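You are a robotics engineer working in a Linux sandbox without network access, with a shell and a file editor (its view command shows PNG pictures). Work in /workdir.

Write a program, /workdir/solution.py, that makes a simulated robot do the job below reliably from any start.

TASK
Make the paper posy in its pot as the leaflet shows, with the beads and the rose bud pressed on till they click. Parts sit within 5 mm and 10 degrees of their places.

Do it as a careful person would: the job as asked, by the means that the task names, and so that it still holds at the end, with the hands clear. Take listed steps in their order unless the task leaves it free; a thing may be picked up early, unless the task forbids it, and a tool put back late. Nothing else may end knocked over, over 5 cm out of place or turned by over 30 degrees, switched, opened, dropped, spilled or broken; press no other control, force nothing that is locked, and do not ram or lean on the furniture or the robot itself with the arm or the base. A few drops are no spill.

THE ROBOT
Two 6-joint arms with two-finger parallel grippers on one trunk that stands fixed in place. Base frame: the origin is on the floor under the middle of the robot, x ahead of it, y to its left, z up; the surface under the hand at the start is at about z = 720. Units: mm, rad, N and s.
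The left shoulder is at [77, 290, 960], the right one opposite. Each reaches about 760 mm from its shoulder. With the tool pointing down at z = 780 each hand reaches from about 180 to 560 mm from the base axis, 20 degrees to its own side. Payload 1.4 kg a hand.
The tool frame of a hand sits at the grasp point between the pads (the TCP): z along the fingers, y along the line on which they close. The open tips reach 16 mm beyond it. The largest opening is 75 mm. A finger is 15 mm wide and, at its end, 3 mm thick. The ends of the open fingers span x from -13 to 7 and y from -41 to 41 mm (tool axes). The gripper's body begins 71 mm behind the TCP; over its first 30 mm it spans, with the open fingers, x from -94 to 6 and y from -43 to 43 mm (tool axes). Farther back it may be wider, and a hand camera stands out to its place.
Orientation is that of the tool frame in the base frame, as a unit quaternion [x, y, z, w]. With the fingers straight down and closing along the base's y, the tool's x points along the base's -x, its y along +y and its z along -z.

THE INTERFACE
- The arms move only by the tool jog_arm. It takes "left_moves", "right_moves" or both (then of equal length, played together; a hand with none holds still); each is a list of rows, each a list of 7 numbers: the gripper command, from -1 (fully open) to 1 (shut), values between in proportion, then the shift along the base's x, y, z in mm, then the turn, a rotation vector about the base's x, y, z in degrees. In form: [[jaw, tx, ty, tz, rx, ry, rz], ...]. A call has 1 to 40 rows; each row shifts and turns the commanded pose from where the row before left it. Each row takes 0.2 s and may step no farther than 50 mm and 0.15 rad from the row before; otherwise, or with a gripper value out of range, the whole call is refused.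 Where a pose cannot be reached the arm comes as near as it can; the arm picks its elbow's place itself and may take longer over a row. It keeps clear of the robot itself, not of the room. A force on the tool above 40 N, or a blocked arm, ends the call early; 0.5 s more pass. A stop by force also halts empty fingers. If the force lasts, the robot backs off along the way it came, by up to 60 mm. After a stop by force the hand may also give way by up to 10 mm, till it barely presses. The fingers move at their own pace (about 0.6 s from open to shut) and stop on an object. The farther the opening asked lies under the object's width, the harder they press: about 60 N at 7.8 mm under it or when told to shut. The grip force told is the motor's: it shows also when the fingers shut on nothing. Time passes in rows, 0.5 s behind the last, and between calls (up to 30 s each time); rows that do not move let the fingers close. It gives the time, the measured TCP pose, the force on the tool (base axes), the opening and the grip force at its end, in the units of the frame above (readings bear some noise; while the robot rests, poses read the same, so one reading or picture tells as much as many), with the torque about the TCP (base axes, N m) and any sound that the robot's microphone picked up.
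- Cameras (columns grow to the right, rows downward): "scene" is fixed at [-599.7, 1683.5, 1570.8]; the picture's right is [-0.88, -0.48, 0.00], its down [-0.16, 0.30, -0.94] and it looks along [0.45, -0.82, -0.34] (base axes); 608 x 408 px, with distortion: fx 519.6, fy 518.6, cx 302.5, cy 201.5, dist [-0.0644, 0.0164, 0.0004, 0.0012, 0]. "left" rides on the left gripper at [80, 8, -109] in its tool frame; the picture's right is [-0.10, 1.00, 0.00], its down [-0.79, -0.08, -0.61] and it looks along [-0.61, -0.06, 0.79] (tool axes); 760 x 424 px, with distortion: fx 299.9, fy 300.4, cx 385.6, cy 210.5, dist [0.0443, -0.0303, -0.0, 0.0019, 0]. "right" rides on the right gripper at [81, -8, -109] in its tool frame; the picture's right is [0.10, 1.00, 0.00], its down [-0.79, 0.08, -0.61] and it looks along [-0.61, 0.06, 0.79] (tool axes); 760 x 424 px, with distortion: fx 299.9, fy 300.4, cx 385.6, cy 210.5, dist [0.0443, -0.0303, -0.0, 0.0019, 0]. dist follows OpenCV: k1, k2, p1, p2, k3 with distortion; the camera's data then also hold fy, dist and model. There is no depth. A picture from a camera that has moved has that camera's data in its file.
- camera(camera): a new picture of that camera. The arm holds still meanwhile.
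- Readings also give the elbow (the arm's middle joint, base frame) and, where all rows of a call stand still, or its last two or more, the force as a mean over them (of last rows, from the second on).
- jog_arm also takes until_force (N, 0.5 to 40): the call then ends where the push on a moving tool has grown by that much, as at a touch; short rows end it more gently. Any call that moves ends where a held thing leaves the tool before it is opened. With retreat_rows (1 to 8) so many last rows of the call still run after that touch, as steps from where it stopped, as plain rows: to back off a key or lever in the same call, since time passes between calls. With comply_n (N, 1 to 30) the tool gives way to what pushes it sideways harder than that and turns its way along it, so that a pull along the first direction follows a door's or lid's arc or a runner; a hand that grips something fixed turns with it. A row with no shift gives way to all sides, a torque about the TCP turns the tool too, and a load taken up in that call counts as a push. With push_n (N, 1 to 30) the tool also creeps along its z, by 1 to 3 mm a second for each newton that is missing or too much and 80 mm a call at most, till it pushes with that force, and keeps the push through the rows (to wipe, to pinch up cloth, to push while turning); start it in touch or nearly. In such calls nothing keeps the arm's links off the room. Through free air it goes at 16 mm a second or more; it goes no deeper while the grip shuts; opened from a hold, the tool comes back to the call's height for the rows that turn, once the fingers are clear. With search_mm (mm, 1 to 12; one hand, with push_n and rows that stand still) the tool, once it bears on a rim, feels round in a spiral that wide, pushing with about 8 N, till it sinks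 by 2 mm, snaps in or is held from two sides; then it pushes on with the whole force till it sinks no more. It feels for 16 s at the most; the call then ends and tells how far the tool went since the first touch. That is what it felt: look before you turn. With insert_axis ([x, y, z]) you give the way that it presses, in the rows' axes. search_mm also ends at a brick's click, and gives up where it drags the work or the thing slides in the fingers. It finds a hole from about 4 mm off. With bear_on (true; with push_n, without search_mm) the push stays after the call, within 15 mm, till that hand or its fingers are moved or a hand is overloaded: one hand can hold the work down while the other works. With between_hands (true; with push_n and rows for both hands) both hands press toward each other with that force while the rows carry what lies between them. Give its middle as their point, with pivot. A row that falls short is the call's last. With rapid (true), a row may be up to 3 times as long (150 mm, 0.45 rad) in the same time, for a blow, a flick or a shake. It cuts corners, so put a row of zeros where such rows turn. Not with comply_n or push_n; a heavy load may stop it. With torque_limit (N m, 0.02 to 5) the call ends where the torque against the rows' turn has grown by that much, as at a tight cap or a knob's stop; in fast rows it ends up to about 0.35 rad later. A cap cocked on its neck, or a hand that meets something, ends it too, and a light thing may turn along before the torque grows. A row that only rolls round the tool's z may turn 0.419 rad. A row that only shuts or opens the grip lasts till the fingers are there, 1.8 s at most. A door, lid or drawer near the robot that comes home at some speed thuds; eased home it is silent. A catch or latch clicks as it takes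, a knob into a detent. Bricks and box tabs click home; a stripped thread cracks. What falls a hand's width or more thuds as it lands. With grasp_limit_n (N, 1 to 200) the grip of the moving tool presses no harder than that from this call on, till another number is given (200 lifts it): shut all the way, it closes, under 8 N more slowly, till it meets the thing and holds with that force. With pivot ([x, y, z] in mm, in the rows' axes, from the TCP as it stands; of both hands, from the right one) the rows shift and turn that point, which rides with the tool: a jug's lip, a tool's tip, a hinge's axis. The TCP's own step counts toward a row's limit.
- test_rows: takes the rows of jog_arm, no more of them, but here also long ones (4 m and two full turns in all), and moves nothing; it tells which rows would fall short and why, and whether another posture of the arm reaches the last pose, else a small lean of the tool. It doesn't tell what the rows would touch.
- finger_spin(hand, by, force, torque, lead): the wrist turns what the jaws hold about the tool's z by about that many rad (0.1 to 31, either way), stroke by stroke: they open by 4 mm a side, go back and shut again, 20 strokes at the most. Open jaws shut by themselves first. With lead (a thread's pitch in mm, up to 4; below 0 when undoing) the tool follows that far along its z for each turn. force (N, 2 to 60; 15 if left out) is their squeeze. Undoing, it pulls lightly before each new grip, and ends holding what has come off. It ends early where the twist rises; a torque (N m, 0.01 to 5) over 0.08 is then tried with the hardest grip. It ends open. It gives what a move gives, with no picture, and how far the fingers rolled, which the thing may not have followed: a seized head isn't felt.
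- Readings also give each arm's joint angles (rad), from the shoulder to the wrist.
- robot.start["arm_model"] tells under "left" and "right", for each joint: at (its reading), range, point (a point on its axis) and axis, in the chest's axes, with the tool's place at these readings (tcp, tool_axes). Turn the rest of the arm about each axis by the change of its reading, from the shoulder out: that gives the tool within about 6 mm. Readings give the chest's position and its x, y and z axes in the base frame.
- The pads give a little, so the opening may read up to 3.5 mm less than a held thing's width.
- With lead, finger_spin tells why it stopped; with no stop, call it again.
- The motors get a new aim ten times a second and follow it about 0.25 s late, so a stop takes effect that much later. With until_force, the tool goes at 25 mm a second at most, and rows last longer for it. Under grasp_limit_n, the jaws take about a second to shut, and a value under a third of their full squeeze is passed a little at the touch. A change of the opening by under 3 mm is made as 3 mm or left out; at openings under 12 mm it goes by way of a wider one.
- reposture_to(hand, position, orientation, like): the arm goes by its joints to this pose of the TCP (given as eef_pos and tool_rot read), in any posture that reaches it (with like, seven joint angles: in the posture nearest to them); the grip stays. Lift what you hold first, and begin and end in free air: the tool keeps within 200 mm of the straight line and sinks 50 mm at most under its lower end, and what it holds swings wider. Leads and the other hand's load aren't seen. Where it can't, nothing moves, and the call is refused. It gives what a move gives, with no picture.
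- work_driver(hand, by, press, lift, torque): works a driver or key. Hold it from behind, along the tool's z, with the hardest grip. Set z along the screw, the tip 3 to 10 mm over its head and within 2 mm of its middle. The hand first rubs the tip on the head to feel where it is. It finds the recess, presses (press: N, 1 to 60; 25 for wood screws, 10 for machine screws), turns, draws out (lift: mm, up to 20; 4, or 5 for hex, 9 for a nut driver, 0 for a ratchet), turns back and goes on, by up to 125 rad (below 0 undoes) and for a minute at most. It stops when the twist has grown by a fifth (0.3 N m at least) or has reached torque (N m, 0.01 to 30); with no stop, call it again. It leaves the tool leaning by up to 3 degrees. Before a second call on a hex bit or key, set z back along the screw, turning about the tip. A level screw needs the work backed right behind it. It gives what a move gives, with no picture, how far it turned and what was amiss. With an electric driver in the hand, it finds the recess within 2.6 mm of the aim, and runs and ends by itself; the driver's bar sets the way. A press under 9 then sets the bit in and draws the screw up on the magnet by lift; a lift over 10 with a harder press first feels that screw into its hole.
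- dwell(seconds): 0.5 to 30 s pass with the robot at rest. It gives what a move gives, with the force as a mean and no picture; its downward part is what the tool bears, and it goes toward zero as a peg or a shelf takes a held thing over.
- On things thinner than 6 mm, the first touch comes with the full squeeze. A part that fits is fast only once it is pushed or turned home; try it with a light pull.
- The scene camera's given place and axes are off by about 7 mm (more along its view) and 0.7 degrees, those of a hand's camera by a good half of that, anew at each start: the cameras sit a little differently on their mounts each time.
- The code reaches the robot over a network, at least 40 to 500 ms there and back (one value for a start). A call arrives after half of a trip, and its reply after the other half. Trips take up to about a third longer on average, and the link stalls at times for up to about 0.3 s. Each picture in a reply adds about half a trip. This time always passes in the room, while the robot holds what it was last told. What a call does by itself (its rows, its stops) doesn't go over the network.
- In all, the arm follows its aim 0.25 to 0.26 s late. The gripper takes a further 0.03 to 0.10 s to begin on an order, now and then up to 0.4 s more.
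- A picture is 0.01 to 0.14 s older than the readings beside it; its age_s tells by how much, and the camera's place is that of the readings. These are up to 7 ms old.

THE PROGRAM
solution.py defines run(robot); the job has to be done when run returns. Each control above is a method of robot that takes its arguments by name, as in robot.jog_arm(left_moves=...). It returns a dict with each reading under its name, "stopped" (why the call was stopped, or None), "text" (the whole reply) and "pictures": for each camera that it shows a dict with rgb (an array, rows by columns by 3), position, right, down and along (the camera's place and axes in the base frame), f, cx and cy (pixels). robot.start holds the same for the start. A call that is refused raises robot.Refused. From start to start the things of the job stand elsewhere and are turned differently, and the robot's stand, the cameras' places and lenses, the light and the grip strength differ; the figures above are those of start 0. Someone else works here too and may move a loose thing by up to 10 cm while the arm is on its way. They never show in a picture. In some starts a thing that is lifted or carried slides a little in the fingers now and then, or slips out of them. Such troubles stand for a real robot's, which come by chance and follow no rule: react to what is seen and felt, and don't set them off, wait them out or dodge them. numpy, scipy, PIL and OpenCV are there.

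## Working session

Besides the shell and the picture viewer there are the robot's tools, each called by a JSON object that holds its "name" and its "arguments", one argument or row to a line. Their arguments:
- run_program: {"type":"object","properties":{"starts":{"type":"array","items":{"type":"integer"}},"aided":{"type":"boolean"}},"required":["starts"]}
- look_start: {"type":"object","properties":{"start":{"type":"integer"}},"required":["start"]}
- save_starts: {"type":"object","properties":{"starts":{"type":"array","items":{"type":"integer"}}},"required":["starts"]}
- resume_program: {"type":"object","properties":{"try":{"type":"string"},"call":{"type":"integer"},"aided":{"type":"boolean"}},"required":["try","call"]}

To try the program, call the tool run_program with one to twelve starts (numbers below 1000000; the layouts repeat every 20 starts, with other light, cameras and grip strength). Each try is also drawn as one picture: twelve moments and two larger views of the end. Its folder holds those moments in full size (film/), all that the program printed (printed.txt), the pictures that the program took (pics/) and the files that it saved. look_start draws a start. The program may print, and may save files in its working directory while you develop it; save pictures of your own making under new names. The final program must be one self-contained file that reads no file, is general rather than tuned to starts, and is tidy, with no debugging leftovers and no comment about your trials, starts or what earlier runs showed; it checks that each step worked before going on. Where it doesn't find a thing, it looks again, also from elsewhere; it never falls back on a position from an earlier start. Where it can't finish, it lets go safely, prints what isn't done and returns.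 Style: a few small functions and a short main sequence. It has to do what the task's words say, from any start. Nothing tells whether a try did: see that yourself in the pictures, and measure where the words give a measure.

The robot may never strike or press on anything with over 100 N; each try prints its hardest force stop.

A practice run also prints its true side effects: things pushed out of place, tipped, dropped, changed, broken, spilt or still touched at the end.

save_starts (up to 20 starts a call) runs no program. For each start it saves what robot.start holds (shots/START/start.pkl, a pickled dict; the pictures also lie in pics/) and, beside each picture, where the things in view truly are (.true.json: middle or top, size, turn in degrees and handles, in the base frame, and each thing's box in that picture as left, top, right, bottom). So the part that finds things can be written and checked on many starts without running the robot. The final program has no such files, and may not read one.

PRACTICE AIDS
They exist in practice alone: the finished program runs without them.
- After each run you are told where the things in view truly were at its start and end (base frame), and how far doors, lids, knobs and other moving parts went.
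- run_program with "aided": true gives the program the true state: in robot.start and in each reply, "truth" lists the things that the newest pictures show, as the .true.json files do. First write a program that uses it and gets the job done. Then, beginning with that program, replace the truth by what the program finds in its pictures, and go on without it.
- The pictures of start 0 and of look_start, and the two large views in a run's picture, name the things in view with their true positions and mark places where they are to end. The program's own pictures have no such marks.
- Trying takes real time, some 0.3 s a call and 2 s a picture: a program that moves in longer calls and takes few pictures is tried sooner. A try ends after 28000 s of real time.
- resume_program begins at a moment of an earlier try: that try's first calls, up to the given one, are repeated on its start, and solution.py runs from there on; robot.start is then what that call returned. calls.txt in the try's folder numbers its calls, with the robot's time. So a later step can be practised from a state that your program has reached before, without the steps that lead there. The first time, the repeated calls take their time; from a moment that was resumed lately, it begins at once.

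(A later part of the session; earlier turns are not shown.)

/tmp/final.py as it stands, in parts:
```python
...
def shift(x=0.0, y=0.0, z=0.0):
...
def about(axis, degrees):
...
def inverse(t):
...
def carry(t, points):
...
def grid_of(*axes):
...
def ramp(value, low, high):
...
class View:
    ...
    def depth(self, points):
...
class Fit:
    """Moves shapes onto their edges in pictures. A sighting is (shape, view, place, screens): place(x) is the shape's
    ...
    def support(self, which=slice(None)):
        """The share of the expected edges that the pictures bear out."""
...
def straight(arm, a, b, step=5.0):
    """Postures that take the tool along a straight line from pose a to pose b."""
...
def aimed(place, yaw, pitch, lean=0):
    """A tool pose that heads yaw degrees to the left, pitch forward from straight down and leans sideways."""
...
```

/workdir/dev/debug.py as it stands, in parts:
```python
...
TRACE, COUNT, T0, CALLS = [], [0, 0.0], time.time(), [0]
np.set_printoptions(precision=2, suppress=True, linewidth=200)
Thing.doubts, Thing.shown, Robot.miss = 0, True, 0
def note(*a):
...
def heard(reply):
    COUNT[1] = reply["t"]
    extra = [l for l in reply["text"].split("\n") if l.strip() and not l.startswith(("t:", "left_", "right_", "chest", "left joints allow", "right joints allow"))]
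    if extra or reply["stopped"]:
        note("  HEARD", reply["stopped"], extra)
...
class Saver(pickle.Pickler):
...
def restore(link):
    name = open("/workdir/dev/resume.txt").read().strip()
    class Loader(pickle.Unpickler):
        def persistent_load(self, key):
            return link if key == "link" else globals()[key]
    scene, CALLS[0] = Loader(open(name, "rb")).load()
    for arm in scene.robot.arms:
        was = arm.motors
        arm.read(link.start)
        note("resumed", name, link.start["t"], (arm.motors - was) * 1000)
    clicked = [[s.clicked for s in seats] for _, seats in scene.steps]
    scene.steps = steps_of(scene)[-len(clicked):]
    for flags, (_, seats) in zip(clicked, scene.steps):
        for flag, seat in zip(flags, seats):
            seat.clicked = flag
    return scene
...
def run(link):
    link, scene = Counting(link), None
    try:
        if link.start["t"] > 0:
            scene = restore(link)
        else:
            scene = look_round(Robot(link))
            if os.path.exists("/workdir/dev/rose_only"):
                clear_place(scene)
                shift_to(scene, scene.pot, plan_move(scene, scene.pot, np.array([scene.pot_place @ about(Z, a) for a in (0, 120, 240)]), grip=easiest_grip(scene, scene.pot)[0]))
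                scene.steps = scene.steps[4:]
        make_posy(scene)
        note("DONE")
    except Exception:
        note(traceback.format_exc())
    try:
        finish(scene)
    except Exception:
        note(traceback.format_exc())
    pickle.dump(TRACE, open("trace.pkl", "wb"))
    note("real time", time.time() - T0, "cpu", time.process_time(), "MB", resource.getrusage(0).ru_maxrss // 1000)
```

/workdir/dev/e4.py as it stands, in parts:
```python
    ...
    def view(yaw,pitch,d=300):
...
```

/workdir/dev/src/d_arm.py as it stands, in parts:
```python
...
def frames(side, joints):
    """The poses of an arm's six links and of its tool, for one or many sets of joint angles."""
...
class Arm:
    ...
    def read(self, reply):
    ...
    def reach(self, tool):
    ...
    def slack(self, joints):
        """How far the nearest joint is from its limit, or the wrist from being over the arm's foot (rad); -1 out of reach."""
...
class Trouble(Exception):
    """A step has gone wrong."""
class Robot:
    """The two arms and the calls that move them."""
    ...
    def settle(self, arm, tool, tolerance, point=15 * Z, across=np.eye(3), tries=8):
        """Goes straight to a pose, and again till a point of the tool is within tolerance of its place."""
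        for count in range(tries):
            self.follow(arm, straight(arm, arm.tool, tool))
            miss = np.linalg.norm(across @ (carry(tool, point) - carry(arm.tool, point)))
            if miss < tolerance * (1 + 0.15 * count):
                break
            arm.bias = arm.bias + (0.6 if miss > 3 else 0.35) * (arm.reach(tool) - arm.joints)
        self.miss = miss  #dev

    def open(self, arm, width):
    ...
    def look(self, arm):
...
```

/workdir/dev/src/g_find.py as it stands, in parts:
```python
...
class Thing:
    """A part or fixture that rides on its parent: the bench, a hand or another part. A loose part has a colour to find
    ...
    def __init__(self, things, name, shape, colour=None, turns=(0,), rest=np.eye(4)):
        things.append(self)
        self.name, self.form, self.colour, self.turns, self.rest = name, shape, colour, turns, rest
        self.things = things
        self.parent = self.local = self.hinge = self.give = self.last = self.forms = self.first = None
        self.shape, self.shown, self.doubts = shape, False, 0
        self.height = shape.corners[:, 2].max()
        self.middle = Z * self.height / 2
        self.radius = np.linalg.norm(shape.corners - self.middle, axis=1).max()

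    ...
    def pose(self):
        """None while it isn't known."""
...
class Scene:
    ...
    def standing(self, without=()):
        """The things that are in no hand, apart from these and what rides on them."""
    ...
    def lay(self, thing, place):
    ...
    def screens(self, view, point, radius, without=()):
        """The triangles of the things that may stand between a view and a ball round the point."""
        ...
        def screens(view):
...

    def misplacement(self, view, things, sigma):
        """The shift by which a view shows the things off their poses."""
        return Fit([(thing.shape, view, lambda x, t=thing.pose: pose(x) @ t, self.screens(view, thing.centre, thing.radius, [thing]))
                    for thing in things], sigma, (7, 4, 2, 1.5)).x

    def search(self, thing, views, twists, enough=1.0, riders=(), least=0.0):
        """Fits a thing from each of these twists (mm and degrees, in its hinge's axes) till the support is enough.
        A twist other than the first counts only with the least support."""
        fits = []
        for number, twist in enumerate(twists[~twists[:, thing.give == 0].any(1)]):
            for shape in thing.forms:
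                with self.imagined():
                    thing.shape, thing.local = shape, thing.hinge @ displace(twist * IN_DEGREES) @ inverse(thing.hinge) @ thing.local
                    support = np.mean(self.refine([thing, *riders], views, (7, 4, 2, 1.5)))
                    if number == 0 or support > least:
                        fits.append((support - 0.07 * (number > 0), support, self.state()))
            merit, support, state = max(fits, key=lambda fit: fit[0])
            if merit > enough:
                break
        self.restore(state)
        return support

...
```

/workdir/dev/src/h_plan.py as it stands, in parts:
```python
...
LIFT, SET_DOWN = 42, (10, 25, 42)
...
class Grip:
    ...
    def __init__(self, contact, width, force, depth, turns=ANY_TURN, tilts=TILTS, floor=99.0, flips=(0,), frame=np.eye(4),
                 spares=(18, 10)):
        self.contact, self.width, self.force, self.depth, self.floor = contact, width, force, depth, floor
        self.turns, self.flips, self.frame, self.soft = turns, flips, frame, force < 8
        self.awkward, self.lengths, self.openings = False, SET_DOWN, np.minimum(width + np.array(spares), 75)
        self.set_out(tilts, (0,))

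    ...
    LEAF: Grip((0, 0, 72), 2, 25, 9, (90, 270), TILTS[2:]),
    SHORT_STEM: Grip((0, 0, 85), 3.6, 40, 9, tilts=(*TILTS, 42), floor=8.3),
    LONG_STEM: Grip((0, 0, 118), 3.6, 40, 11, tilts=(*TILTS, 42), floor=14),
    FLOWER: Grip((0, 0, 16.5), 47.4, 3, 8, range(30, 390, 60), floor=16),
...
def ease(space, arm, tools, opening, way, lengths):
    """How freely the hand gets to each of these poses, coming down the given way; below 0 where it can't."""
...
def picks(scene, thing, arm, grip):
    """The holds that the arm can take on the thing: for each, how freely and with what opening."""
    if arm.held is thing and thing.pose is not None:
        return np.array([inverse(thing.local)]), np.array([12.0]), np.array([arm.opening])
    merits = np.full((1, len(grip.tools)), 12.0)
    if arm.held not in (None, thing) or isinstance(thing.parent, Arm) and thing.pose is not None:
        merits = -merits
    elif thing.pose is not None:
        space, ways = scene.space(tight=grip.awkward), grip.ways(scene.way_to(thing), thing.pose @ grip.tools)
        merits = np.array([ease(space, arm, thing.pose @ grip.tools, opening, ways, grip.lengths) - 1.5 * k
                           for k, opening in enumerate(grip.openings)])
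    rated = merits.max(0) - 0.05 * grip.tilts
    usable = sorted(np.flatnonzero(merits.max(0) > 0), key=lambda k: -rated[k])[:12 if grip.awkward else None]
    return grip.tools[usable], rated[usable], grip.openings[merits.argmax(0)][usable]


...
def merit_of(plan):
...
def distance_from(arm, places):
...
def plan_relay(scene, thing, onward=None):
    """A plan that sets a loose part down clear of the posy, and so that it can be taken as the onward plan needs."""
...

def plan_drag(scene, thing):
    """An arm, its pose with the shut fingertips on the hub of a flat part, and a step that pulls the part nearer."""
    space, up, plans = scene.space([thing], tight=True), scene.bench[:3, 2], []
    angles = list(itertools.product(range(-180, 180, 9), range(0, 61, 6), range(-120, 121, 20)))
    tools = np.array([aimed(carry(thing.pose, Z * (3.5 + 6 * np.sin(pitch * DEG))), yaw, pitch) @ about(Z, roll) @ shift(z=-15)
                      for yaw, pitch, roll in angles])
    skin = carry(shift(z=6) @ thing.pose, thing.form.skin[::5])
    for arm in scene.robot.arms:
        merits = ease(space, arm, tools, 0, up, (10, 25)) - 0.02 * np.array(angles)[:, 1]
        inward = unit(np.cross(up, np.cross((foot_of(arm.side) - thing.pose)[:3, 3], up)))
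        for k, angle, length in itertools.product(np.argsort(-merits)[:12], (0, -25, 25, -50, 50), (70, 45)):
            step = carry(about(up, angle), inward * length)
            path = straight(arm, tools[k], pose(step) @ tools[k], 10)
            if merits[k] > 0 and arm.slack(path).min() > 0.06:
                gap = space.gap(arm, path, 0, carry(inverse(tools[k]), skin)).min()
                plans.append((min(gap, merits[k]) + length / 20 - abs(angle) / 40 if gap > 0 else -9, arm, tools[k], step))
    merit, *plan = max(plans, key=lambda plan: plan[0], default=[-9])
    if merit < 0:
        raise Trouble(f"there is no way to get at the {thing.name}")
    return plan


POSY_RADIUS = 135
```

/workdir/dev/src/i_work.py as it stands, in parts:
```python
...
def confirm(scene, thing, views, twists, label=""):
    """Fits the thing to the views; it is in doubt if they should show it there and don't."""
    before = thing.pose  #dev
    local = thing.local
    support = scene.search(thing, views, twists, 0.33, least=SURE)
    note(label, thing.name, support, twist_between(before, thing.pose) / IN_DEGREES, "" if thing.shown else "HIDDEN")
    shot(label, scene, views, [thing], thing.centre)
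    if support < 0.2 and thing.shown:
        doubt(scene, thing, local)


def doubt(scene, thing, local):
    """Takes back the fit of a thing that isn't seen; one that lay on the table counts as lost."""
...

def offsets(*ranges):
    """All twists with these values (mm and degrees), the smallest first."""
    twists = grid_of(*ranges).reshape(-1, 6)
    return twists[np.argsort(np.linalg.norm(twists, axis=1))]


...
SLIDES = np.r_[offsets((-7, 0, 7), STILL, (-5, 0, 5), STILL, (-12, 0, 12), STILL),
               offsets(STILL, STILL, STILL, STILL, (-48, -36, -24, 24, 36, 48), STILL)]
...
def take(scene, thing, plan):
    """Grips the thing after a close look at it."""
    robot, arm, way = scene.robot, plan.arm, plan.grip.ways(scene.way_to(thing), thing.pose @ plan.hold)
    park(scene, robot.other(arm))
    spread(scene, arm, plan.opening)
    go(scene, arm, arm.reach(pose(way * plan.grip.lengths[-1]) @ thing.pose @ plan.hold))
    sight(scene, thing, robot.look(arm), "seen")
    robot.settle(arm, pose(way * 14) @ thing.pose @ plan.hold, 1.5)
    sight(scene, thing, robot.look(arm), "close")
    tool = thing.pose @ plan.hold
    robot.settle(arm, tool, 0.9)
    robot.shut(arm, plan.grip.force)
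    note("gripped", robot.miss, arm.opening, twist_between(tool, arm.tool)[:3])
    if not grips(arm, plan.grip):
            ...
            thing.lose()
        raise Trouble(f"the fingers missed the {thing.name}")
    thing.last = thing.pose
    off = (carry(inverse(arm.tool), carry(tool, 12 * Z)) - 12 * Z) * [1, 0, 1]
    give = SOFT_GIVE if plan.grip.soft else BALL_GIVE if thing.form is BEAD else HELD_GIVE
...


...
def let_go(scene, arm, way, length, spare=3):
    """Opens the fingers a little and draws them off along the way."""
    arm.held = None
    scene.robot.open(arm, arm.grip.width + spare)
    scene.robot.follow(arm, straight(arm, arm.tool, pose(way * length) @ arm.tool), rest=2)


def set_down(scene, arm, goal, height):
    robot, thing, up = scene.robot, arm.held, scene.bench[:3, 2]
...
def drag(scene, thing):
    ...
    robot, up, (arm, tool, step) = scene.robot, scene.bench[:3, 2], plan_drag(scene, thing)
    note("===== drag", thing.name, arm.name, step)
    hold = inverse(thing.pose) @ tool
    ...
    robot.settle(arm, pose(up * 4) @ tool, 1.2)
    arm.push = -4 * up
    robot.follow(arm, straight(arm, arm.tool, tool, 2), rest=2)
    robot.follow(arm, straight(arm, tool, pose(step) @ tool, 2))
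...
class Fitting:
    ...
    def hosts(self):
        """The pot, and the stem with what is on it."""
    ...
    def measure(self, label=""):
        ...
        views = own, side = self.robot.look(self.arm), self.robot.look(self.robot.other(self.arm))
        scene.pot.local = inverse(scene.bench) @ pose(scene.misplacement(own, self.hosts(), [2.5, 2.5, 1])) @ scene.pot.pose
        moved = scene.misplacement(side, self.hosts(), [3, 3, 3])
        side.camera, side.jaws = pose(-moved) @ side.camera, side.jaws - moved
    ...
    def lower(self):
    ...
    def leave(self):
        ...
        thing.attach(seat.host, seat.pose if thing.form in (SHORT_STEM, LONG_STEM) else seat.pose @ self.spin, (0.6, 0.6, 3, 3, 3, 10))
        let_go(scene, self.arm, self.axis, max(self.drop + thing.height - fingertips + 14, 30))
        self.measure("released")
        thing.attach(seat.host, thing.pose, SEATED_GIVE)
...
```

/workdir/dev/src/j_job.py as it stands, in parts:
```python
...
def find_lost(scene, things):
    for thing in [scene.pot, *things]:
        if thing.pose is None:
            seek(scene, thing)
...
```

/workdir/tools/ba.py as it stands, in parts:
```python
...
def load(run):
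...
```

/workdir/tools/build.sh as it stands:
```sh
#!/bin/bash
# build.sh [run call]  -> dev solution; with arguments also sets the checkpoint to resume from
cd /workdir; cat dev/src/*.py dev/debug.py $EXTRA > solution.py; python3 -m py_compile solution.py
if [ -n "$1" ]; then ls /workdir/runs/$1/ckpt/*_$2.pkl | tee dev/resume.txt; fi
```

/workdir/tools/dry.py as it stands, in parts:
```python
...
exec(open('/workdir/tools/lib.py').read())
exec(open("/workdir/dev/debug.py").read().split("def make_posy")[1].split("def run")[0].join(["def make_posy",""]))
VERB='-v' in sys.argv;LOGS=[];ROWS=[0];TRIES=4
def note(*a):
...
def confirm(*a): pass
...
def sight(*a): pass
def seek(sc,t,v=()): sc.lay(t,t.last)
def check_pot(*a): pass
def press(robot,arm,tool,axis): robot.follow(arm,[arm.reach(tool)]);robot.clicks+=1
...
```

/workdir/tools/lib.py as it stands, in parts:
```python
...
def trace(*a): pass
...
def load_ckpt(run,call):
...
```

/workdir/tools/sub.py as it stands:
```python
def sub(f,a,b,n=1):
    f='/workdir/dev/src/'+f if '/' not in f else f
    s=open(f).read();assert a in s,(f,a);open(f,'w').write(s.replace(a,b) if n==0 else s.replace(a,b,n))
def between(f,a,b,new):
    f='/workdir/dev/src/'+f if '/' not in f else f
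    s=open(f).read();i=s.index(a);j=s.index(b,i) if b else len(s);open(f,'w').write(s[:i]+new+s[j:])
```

```bash
cd /workdir && export OMP_NUM_THREADS=1 OPENBLAS_NUM_THREADS=1; cat > /tmp/stuck.py <<'EOF'
exec(open('/workdir/tools/lib.py').read())
for f in sorted(glob.glob('/workdir/runs/02[789]_*/trace.pkl')):
    T=pickle.load(open(f,'rb'));G=[]
    for e in T:
        side=1 if e['arm']=='right' else -1
        a,b=frames(side,np.array([e['goal'],e['joints']]))[:,-1];m=np.linalg.norm(carry(a,15*Z)-carry(b,15*Z))
        if G and G[-1][0]==e['arm'] and abs(G[-1][1]-e['goal']).max()<1e-6: G[-1][2].append(m);G[-1][4].append(np.linalg.norm(e['force']))
        else: G.append([e['arm'],e['goal'],[m],e['t'],[np.linalg.norm(e['force'])],e['push'].any()])
    for g in G:
        if len(g[2])>2 and max(g[2][2:])>3.5 and not (g[5] and len(g[2])<3): print(f.split('/')[3],round(g[3]),g[5],np.round(g[2],1),np.round(g[4]))
EOF
python /tmp/stuck.py | cut -c1-170 | awk '!/029_start32/ || c++<3' | head -50
```

```text
027_start20 683 False [5.8 4.3 4.8 0.9] [ 2.  4. 13.  3.]
027_start20 728 False [5.3 1.4 3.5 1.8] [5. 2. 3. 2.]
027_start20 765 False [1.5 1.3 3.8 1.4 1.4] [1. 1. 2. 2. 2.]
027_start20 1111 True [1.2 1.8 3.9 2.7] [ 8. 11. 15.  6.]
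027_start20 1190 True [1.8 3.  4.4 1.1] [ 6.  8. 11.  3.]
027_start22 1094 True [1.7 2.1 2.6 4.  0.8] [ 6. 10. 13. 15.  2.]
027_start22 1216 False [3.7 3.4 3.6 3.  2.8 3.1 2.8 2.8] [17.  5.  6.  3.  5.  5.  6.  5.]
027_start22 1659 False [5.8 6.6 4.8 2.2] [ 2. 14. 10.  3.]
027_start22 1810 False [6.9 2.2 3.9 6.6 4.  1.3] [3. 4. 2. 3. 4. 4.]
027_start22 1819 False [1.2 6.3 7.8 5.5 1. ] [11.  2.  1.  4.  6.]
027_start24 543 False [2.6 3.3 4.7 1.7] [2. 8. 2. 0.]
027_start24 725 False [4.  1.7 1.3 3.6 1.6 1.7 4.7 0.9] [2. 2. 4. 4. 4. 6. 3. 2.]
027_start24 1551 False [7.5 5.3 2.1 4.2 4.1 2.3] [ 2.  1.  2.  8.  3. 11.]
027_start25 249 False [2.9 2.9 0.9 2.7 5.2 4.1 1.4] [1. 1. 4. 1. 6. 2. 6.]
027_start25 599 False [4.5 3.2 3.2 3.8 3.4 2.1] [5. 2. 4. 1. 2. 5.]
027_start25 1107 True [1.5 2.1 1.9 3.  3.6 4.1] [ 6.  8. 13. 15. 20.  5.]
027_start29 582 False [3.7 3.3 4.4 1.1] [2. 1. 1. 2.]
027_start29 970 False [2.6 4.1 3.1 6.3 2.7 5.9 1.3] [4. 5. 2. 3. 4. 4. 3.]
027_start29 1050 True [2.8 3.4 3.9 4.3 5.1 6.  6.9 2.1] [ 4.  5.  9. 10. 12. 16. 18.  3.]
027_start29 1082 False [3.8 4.  2.2 1.4 4.  2.4 1.9 1.6] [ 2.  4. 11.  7.  1.  5.  1.  2.]
027_start33 1056 False [3.5 3.7 3.9 2.5 0.7] [10.  6.  5.  1.  4.]
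027_start33 1440 True [1.5 1.3 2.  3.9 1.1] [ 6. 10. 14. 17.  5.]
027_start39 588 False [2.7 1.5 3.6 3.6 0.8 0.3] [4. 6. 3. 1. 3. 6.]
027_start39 1144 True [2.  2.2 2.8 4.3 0.7] [ 7. 11. 15. 17.  1.]
027_start39 1329 False [4.8 4.3 2.1 2.  3.6 0.8] [ 2.  8.  9. 11. 10.  6.]
028_start21 1188 True [1.1 1.8 2.6 4.8 1.5] [ 8.  9. 12. 15.  4.]
028_start23 215 False [3.3 2.6 4.4 0.8] [2. 1. 1. 2.]
028_start23 702 False [5.8 3.1 3.4 4.5 2.9 1.4] [1. 4. 2. 2. 2. 4.]
028_start23 1877 True [1.8 1.8 2.1 4.6 2.9] [ 5.  7. 11. 13.  2.]
028_start26 1103 False [2.4 1.9 3.5 0.5] [3. 1. 9. 1.]
028_start26 1282 False [4.  2.  3.4 3.5 1.4] [1. 3. 2. 1. 1.]
028_start26 1338 True [2.3 3.  4.3 1.7] [10. 10. 13.  4.]
028_start26 1808 False [2.6 3.1 3.8 3.1 1.2] [5. 2. 1. 1. 0.]
028_start28 1230 True [1.9 1.8 2.  2.9 3.7 1.5] [10.  7. 10. 14. 17.  3.]
028_start30 263 False [3.4 3.5 4.3 3.  2.5 1.2] [2. 1. 1. 6. 5. 1.]
028_start30 346 False [ 5.1 13.1  9.5  4.4  9.7 10.   3.3  0.2] [ 0.  2.  5. 11.  7.  9. 11.  7.]
028_start30 358 False [4.8 5.3 5.  1.9 2.3 1.2] [ 4. 14.  9.  2.  0.  2.]
028_start30 417 True [28.3 11.   6.5  2.1] [6. 8. 8. 8.]
028_start30 442 False [36.7 17.1  7.   2.9  2.6  2.6] [2. 2. 2. 2. 3. 1.]
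028_start30 485 False [35.7 14.7  6.7  4.5  2.8  1.5] [1. 3. 2. 2. 2. 0.]
028_start30 531 False [35.1 17.7  6.1  4.2  2.2] [2. 1. 5. 2. 2.]
028_start30 580 False [34.3 16.5  6.5  2.5  2.6  1.9  1.1  1.4] [1. 1. 2. 3. 2. 2. 7. 1.]
028_start30 640 False [36.3 12.5  8.4  3.6  1.7] [1. 1. 3. 2. 2.]
028_start30 675 True [ 4.2 18.1  9.3] [8. 8. 7.]
028_start30 693 False [33.4 18.6  8.9  5.1  1.8] [2. 6. 1. 1. 2.]
028_start30 736 False [33.9 15.2  7.5  2.5  2.1  2.2  1.8  2. ] [7. 3. 4. 3. 1. 1. 2. 2.]
028_start30 861 False [35.   7.8 11.4  6.   3.6  2.7  3.2  0.7] [4. 4. 5. 3. 9. 4. 0. 4.]
028_start30 909 False [32.2 13.2  9.8  2.   1.8  3.1  2.8  2.1] [4. 1. 1. 2. 1. 4. 8. 2.]
028_start30 1032 False [34.9 15.6  6.7  5.8  2. ] [2. 1. 1. 2. 1.]
028_start30 1081 False [35.8 12.6  6.6  5.8  2.4  2.   0.8] [4. 2. 2. 1. 2. 1. 3.]
```

```bash
cd /workdir && export OMP_NUM_THREADS=1 OPENBLAS_NUM_THREADS=1; cat > /tmp/e2.py <<'EOF'
import sys; sys.path.insert(0, "/workdir/tools")
from sub import sub, between
sub('d_arm.py', '''                break
            arm.bias = arm.bias + (0.6''', '''                break
            if miss > 3 and np.linalg.norm(arm.force) > 20 + np.linalg.norm(arm.push):
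                arm.bias = np.zeros(6)
                raise Trouble(f"something is in the way of the {arm.name} hand")
            arm.bias = arm.bias + (0.6''')
between('g_find.py', '    def misplacement(', '    def search(', '''    def match(self, view, things, sigma):
        """The fit of the shift by which a view shows the things off their poses."""
        return Fit([(thing.shape, view, lambda x, t=thing.pose: pose(x) @ t,
                     self.screens(view, thing.centre, thing.radius, [thing])) for thing in things], sigma, (7, 4, 2, 1.5))

''')
sub('i_work.py', 'scene.misplacement(own, self.hosts(), [2.5, 2.5, 1]))', 'scene.match(own, self.hosts(), [2.5, 2.5, 1]).x)')
sub('i_work.py', 'scene.misplacement(side, self.hosts(), [3, 3, 3])', 'scene.match(side, self.hosts(), [3, 3, 3]).x')
sub('i_work.py', '''def offsets(*ranges):''', '''def check_neighbours(scene, view, thing):
    """Checks that the things on the table round this one are still there, as far as the view shows them."""
    for other in scene.standing([thing]):
        near = np.linalg.norm((other.centre - thing.centre)[:2]) < other.radius + 150
        if near and other in scene.loose and other.parent is scene.racks and view.depth(other.centre) > 50:
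            fit = scene.match(view, [other], [4, 4, 2])
            if fit.counts.sum() > 25 and fit.support() < 0.09:
                note("neighbour", other.name, fit.counts, fit.support())
                doubt(scene, other, other.local)


def offsets(*ranges):''')
sub('i_work.py', '''    sight(scene, thing, robot.look(arm), "seen")
''', '''    sight(scene, thing, view := robot.look(arm), "seen")
    check_neighbours(scene, view, thing)
    thing.tried.append(plan.hold)
''')
sub('i_work.py', '''    thing.last = thing.pose
    off =''', '''    thing.last, thing.tried = thing.pose, []
    off =''')
sub('i_work.py', '''    local = thing.local
    with contextlib.suppress(Trouble):
        confirm(scene, thing, [robot.look(arm)], SLIDES, "carried")
''', '''    local, view = thing.local, robot.look(arm)
    check_neighbours(scene, view, thing)
    with contextlib.suppress(Trouble):
        confirm(scene, thing, [view], SLIDES, "carried")
''')
sub('g_find.py', "self.shape, self.shown, self.doubts = shape, False, 0", "self.shape, self.shown, self.doubts, self.tried = shape, False, 0, []")
sub('h_plan.py', '''    rated = merits.max(0) - 0.05 * grip.tilts
''', '''    rated = merits.max(0) - 0.05 * grip.tilts
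    for hold in thing.tried:
        rated -= 3 * ramp((grip.tools[:, :3, :3] * hold[:3, :3]).sum((1, 2)), 2.4, 3)
''')
sub('h_plan.py', '"""The holds that the arm can take on the thing: for each, how freely and with what opening."""',
    '"""The holds that the arm can take on the thing: for each, how freely and with what opening. Holds like those\n    that have failed are rated lower."""')
sub('j_job.py', "    for thing in [scene.pot, *things]:\n", "    for thing in [*scene.loose, *things]:\n")
# bud release
sub('h_plan.py', "self.awkward, self.lengths, self.openings = False, SET_DOWN, np.minimum(width + np.array(spares), 75)", "self.awkward, self.lengths, self.openings = False, SET_DOWN, np.minimum(width + np.array(spares), 75)")
sub('i_work.py', '''        let_go(scene, self.arm, self.axis, max(self.drop + thing.height - fingertips + 14, 30))
''', '''        let_go(scene, self.arm, self.axis, max(self.drop + thing.height - fingertips + 14, 30), 1.5 if thing is scene.bud else 3)
''')
sub('i_work.py', '''    arm.held = None
    scene.robot.open(arm, arm.grip.width + spare)
''', '''    arm.held = None
    scene.robot.open(arm, arm.grip.width + spare)
    if arm.opening < arm.grip.width + 0.8:
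        scene.robot.open(arm, arm.grip.width + spare + 1.5)
    note("let go", arm.opening)
''')
sub('/workdir/dev/debug.py', "Thing.doubts, Thing.shown, Robot.miss = 0, True, 0", "Thing.doubts, Thing.shown, Robot.miss = 0, True, 0")
sub('/workdir/dev/debug.py', '''    scene, CALLS[0] = Loader(open(name, "rb")).load()
''', '''    scene, CALLS[0] = Loader(open(name, "rb")).load()
    for thing in scene.things:
        vars(thing).setdefault("tried", [])
''')
sub('/workdir/dev/debug.py', '"chest", "left joints allow"', '"chest", "head pan", "stops so far", "left joints allow"')
EOF
python /tmp/e2.py; echo 'Thing.tried=[]' >> tools/lib.py; sed -i 's/^def check_pot(\*a): pass/def check_pot(*a): pass\ndef check_neighbours(*a): pass/' tools/dry.py
grep -B7 -A3 "TROUBLE" runs/029_start{36,38,37,67}/log.txt | grep -v "HEARD None" | cut -c10-210 | head -75
```

```text
start36/log.txt-[70] 831 down [0.02 0.3  2.36] [0.5 0.9 0.9]
start36/log.txt- 835 released [0.44 0.59] [  0.14   0.2  -21.8 ] lean 2.22 pot [ 390.89 -101.6   715.66] side [-2.81 -0.83  0.91] in hand 
start36/log.txt-[71] 838 ##### checkpoint call 378 real 709 cpu 73
start36/log.txt- 838 ===== fit stem right 16.6 tilt 28.0 drop 1.0
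start36/log.txt- 857 seen stem 0.66 [ 0.64 -2.36  0.15  0.01  0.06 -0.  ] 
start36/log.txt-[72] 861 close stem 0.74 [-0.54  1.27 -0.03 -0.19 -0.07 -0.  ] 
start36/log.txt-[73] 869 gripped 0.81 11.7 [ 0.19  0.38 -3.11]
start36/log.txt: 869 TROUBLE the fingers missed the stem
start36/log.txt- 876 ===== fit stem right 16.6 tilt 28.0 drop 1.0
start36/log.txt- 880 seen stem 0.7 [-0.41  0.07 -0.14 -0.16 -0.06  0.01] 
start36/log.txt-[74] 883 close stem 0.73 [ 0.02  0.12 -0.08 -0.01 -0.    0.  ] 

start36/log.txt-[177]2019 close [0.44 0.19 0.6  0.31 0.19 0.2  0.55]
start36/log.txt-[178]2028 gripped 0.72 15.4 [0.61 0.04 0.44]
start36/log.txt-2040 press 3 1.03 [-3.4 -2.2  1.1] 0.37 [0.29 1.02 0.35] 0
start36/log.txt-2041 press 6 6.36 [-2.1 -0.4  6.4] -0.85 [-0.35  0.93 -0.85] 0
start36/log.txt-2043 press 9 9.28 [-0.9 -0.1  9.3] -2.07 [ 0.03  1.33 -2.08] 1
start36/log.txt-2049 released [0.44 0.1  0.06 0.09 0.12 0.02 0.1 ] [  0.14  -0.14 -14.05] lean 1.52 pot [ 390.18 -101.95  715.78] side [-0.37  1.26 -1.49] in hand 
start36/log.txt:[179]2049 TROUBLE the bud isn't where it should be
start36/log.txt-2070 pot pot 0.48 [-1.16  0.12  0.26  0.    0.    0.22] 
start36/log.txt-[180]2076 again bud 0.03
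start36/log.txt-[181]2101 bud None 0.0

start38/log.txt-[41] 530 down [0.57 0.32 1.44] [-0.1  0.1  0.5]
start38/log.txt- 535 released [0.43 0.45] [ -0.11   0.44 -22.57] lean 3.22 pot [387.48 -45.81 713.94] side [1.21 0.75 1.76] in hand 
start38/log.txt-[42] 537 ##### checkpoint call 271 real 497 cpu 69
start38/log.txt- 537 ===== fit stem left 17.16 tilt 20.0 drop 1.0
start38/log.txt- 560 seen stem 0.69 [-0.33  0.44 -0.   -0.06 -0.04  0.  ] 
start38/log.txt-[43] 565 close stem 0.71 [ 0.06 -0.05  0.12 -0.05  0.02  0.  ] 
start38/log.txt-[44] 574 gripped 0.62 12.2 [-0.1   1.23 -2.17]
start38/log.txt: 574 TROUBLE the fingers missed the stem
start38/log.txt- 581 ===== fit stem left 17.16 tilt 20.0 drop 1.0
start38/log.txt- 584 seen stem 0.67 [-0.28 -0.1   0.    0.09 -0.04  0.  ] 
start38/log.txt-[45] 589 close stem 0.68 [-0.12 -0.04  0.03  0.05 -0.02  0.  ] 

start37/log.txt- 543   advanced [ 0.22  0.34 -3.48] [-2.4  1.3  0.6]
start37/log.txt- 543 fed [0.45 0.76] [ 0.44  0.01 -3.21] lean 0.28 pot [ 395.85 -112.93  720.63] side [-0.73 -1.23  1.1 ] in hand [ 0.04  0.22  0.2  -0.08  0.1   0.03]
start37/log.txt-[50] 545 down [-0.07 -0.04  0.96] [-2.2  0.9 -0.3]
start37/log.txt- 549 released [0.44 0.64] [  0.09  -0.18 -21.9 ] lean 1.98 pot [ 396.06 -113.44  721.05] side [-0.79 -0.73  0.75] in hand 
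start37/log.txt-[51] 551 ##### checkpoint call 295 real 527 cpu 63
start37/log.txt- 551 ===== fit stem right 9.52 tilt 42.0 drop 1.0
start37/log.txt- 574 seen stem 0.2 [ 0.33  0.02  0.05 -0.01  0.03 -0.  ] 
start37/log.txt:[52] 574 TROUBLE the stem isn't where it should be
start37/log.txt- 601 again stem 0.68
start37/log.txt-[53] 601 ===== fit stem right 9.47 tilt 42.0 drop 1.0
start37/log.txt- 619 seen stem 0.66 [ 1.5   0.19  0.34 -0.06  0.14 -0.01] 

start67/log.txt-1224 seen bead 0.23 [-0.92  0.01 -0.38  0.   -0.    0.39] 
start67/log.txt-[102]1228 close bead 0.24 [-0.89 -0.38 -0.47 -0.    0.   -0.04] 
start67/log.txt-[103]1236 gripped 0.76 13.9 [0.39 0.32 0.13]
start67/log.txt-1240 lifted 13.9
start67/log.txt-1240 lifted bead 0.35 [ 0.19  0.01  0.21 -0.    0.    0.  ] 
start67/log.txt-[104]1248 carried bead 0.4 [-0.08  0.    0.09  0.    0.    0.  ] 
start67/log.txt:1251 TROUBLE the left arm was stopped: out of reach
start67/log.txt-1258 ===== fit bead left 17.72 tilt 30.0 drop 1.0
start67/log.txt-1278 above [0.42 0.48 0.43 0.44] [ 0.8  -0.32 17.67] lean 0.35 pot [380.89 -90.63 712.37] side [-1.18 -2.72  0.46] in hand [ 0.34  0.07 -1.26 -0.    0.   -0.  ]
start67/log.txt-[106]1281 near [0.4  0.54 0.45 0.39] [ 0.06 -0.2   4.78] lean 0.44 pot [381.35 -91.04 711.67] side [-1.12 -0.98  1.27] in hand [ 0.2   0.07 -0.98 -0.    0.   -0.  ]

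start67/log.txt-[147]1721 ##### checkpoint call 773 real 1684 cpu 166
start67/log.txt-1721 ===== move bud right 14.98 [330.39  38.37]
start67/log.txt-1738 seen bud 0.75 [ 0.07 -0.29  0.47  0.   -0.    0.39] 
start67/log.txt-[148]1742 close bud 0.57 [-0.09 -0.41 -0.13  0.   -0.    0.32] 
start67/log.txt-[149]1751 gripped 0.48 16.2 [-2.06  0.02 -1.24]
start67/log.txt-1754 lifted 16.2
start67/log.txt-1754 lifted bud 0.19 [ 0.17 -0.29 -0.55  0.99  0.11  0.18] 
start67/log.txt:[150]1754 TROUBLE the bud isn't where it should be
start67/log.txt-1759 ===== move bud right 14.55 [330.39  38.37]
start67/log.txt-1775 carried bud 0.49 [ 0.16  0.35 -0.47 -0.14  0.74  0.41] 
start67/log.txt-[151]1786 set down bud 0.73 [ 0.03  0.23  0.19 -0.01  0.   -0.97] 
```

```bash
cd /workdir && export OMP_NUM_THREADS=1 OPENBLAS_NUM_THREADS=1; cat > /tmp/e3.py <<'EOF'
import sys; sys.path.insert(0, "/workdir/tools")
from sub import sub, between
between('h_plan.py', 'def plan_drag(', 'POSY_RADIUS = 135', '''def hook(thing, yaw, pitch, roll):
    """The tool pose that puts the shut fingertips down just beyond the hub of a flat part."""
    tool = aimed((0, 0, 0), yaw, pitch) @ about(Z, roll)
    tips = carry(tool, grid_of((-5.8, 0, 5.8), (-3, 0, 3), [15]).reshape(-1, 3))
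    edge = tips[tips[:, 2] < tips[:, 2].min() + 2]
    return pose(carry(thing.pose, 1.2 * Z) + carry(about(Z, yaw), 13.5 * X) - [*edge.mean(0)[:2], edge[:, 2].min()]) @ tool


def plan_drag(scene, thing):
    """An arm, its pose with the fingertips hooked behind the hub of a flat part, and a step that pulls the part nearer."""
    space, up, plans = scene.space([thing], tight=True), scene.bench[:3, 2], []
    angles = np.array(list(itertools.product(range(-180, 180, 6), range(0, 63, 3), (0, -80, 80, -90, 90, -100, 100))))
    tools = np.array([hook(thing, *row) for row in angles])
    skin = carry(shift(z=6) @ thing.pose, thing.form.skin[::5])
    for arm in scene.robot.arms:
        merits = ease(space, arm, tools, 0, up, (10, 25))
        merits -= 0.05 * angles[:, 1] + 0.1 * abs((angles[:, 2] + 45) % 90 - 45)
        for k, angle, length in itertools.product(np.argsort(-merits)[:15], (0, -12, 12), (65, 40)):
            step = carry(about(Z, angles[k, 0] + angle), -length * X)
            path = straight(arm, tools[k], pose(step) @ tools[k], 10)
            gain = distance_from(arm, thing.centre) - distance_from(arm, thing.centre + step)
            if merits[k] > -4 and arm.slack(path).min() > 0.06:
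                gap = space.gap(arm, path, 0, carry(inverse(tools[k]), skin)).min()
                plans += [(min(gap, merits[k]) + gain / 20 - abs(angle) / 8, arm, tools[k], step)] * bool(gap > 0)
    if not plans:
        raise Trouble(f"there is no way to get at the {thing.name}")
    return max(plans, key=lambda plan: plan[0])[1:]


''')
sub('h_plan.py', '''                plans += [(min(gap, merits[k]) + gain / 20 - abs(angle) / 8, arm, tools[k], step)] * bool(gap > 0)
''', '''                if gap > 0:
                    plans.append((min(gap, merits[k]) + gain / 20 - abs(angle) / 8, arm, tools[k], step))
''')
sub('i_work.py', "    arm.push = -4 * up\n", "    arm.push = -3 * up\n")
sub('i_work.py', '''note("===== drag", thing.name, arm.name, step)''', '''note("===== drag", thing.name, arm.name, step, tool[:3, 1], tool[:3, 2])''')
sub('h_plan.py', "floor=8.3),\n    LONG", "floor=7.7),\n    LONG")
EOF
python /tmp/e3.py; cat > /tmp/hub.py <<'EOF'
exec(open('/workdir/tools/lib.py').read())
sc=load_ckpt('029_start65',665)
c=sc.calyx
for k in range(3):
    t=time.time();arm,tool,step=plan_drag(sc,c);print(arm.name,step,tool[:3,1],tool[:3,2],arm.slack(arm.reach(tool)),time.time()-t)
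    sc.lay(c,pose(step*0.5)@c.pose);print(c.pose[:3,3],merit_of(plan_relay(sc,c)))
EOF
python /tmp/hub.py
```

```text
left [-61.82 -20.09   0.  ] [-0.54 -0.06 -0.84] [ 0.83  0.09 -0.54] 0.2450885937135845 1.1100187301635742
[709.18  92.64 709.49] -50
left [-64.64  -6.79   0.  ] [-0.71  0.1  -0.7 ] [ 0.7   0.07 -0.71] 0.34336870759123794 1.3129281997680664
[676.86  89.24 709.49] -50
left [-64.64  -6.79   0.  ] [-0.78  0.09 -0.62] [ 0.63  0.07 -0.78] 0.3060770941892419 1.5119388103485107
[644.54  85.84 709.49] 7.018431946375397
```

```bash
cd /workdir && python - <<'EOF'
import sys; sys.path.insert(0, "/workdir/tools")
from sub import sub
sub('/workdir/dev/debug.py', 'if os.path.exists("/workdir/dev/rose_only"):', 'if os.getcwd().split("start")[-1] in open("/workdir/dev/rose_only").read().split():')
EOF
echo "65" > dev/rose_only; tools/build.sh; cp -r dev/src dev/saved/src_030
```

```text
(no output)
```

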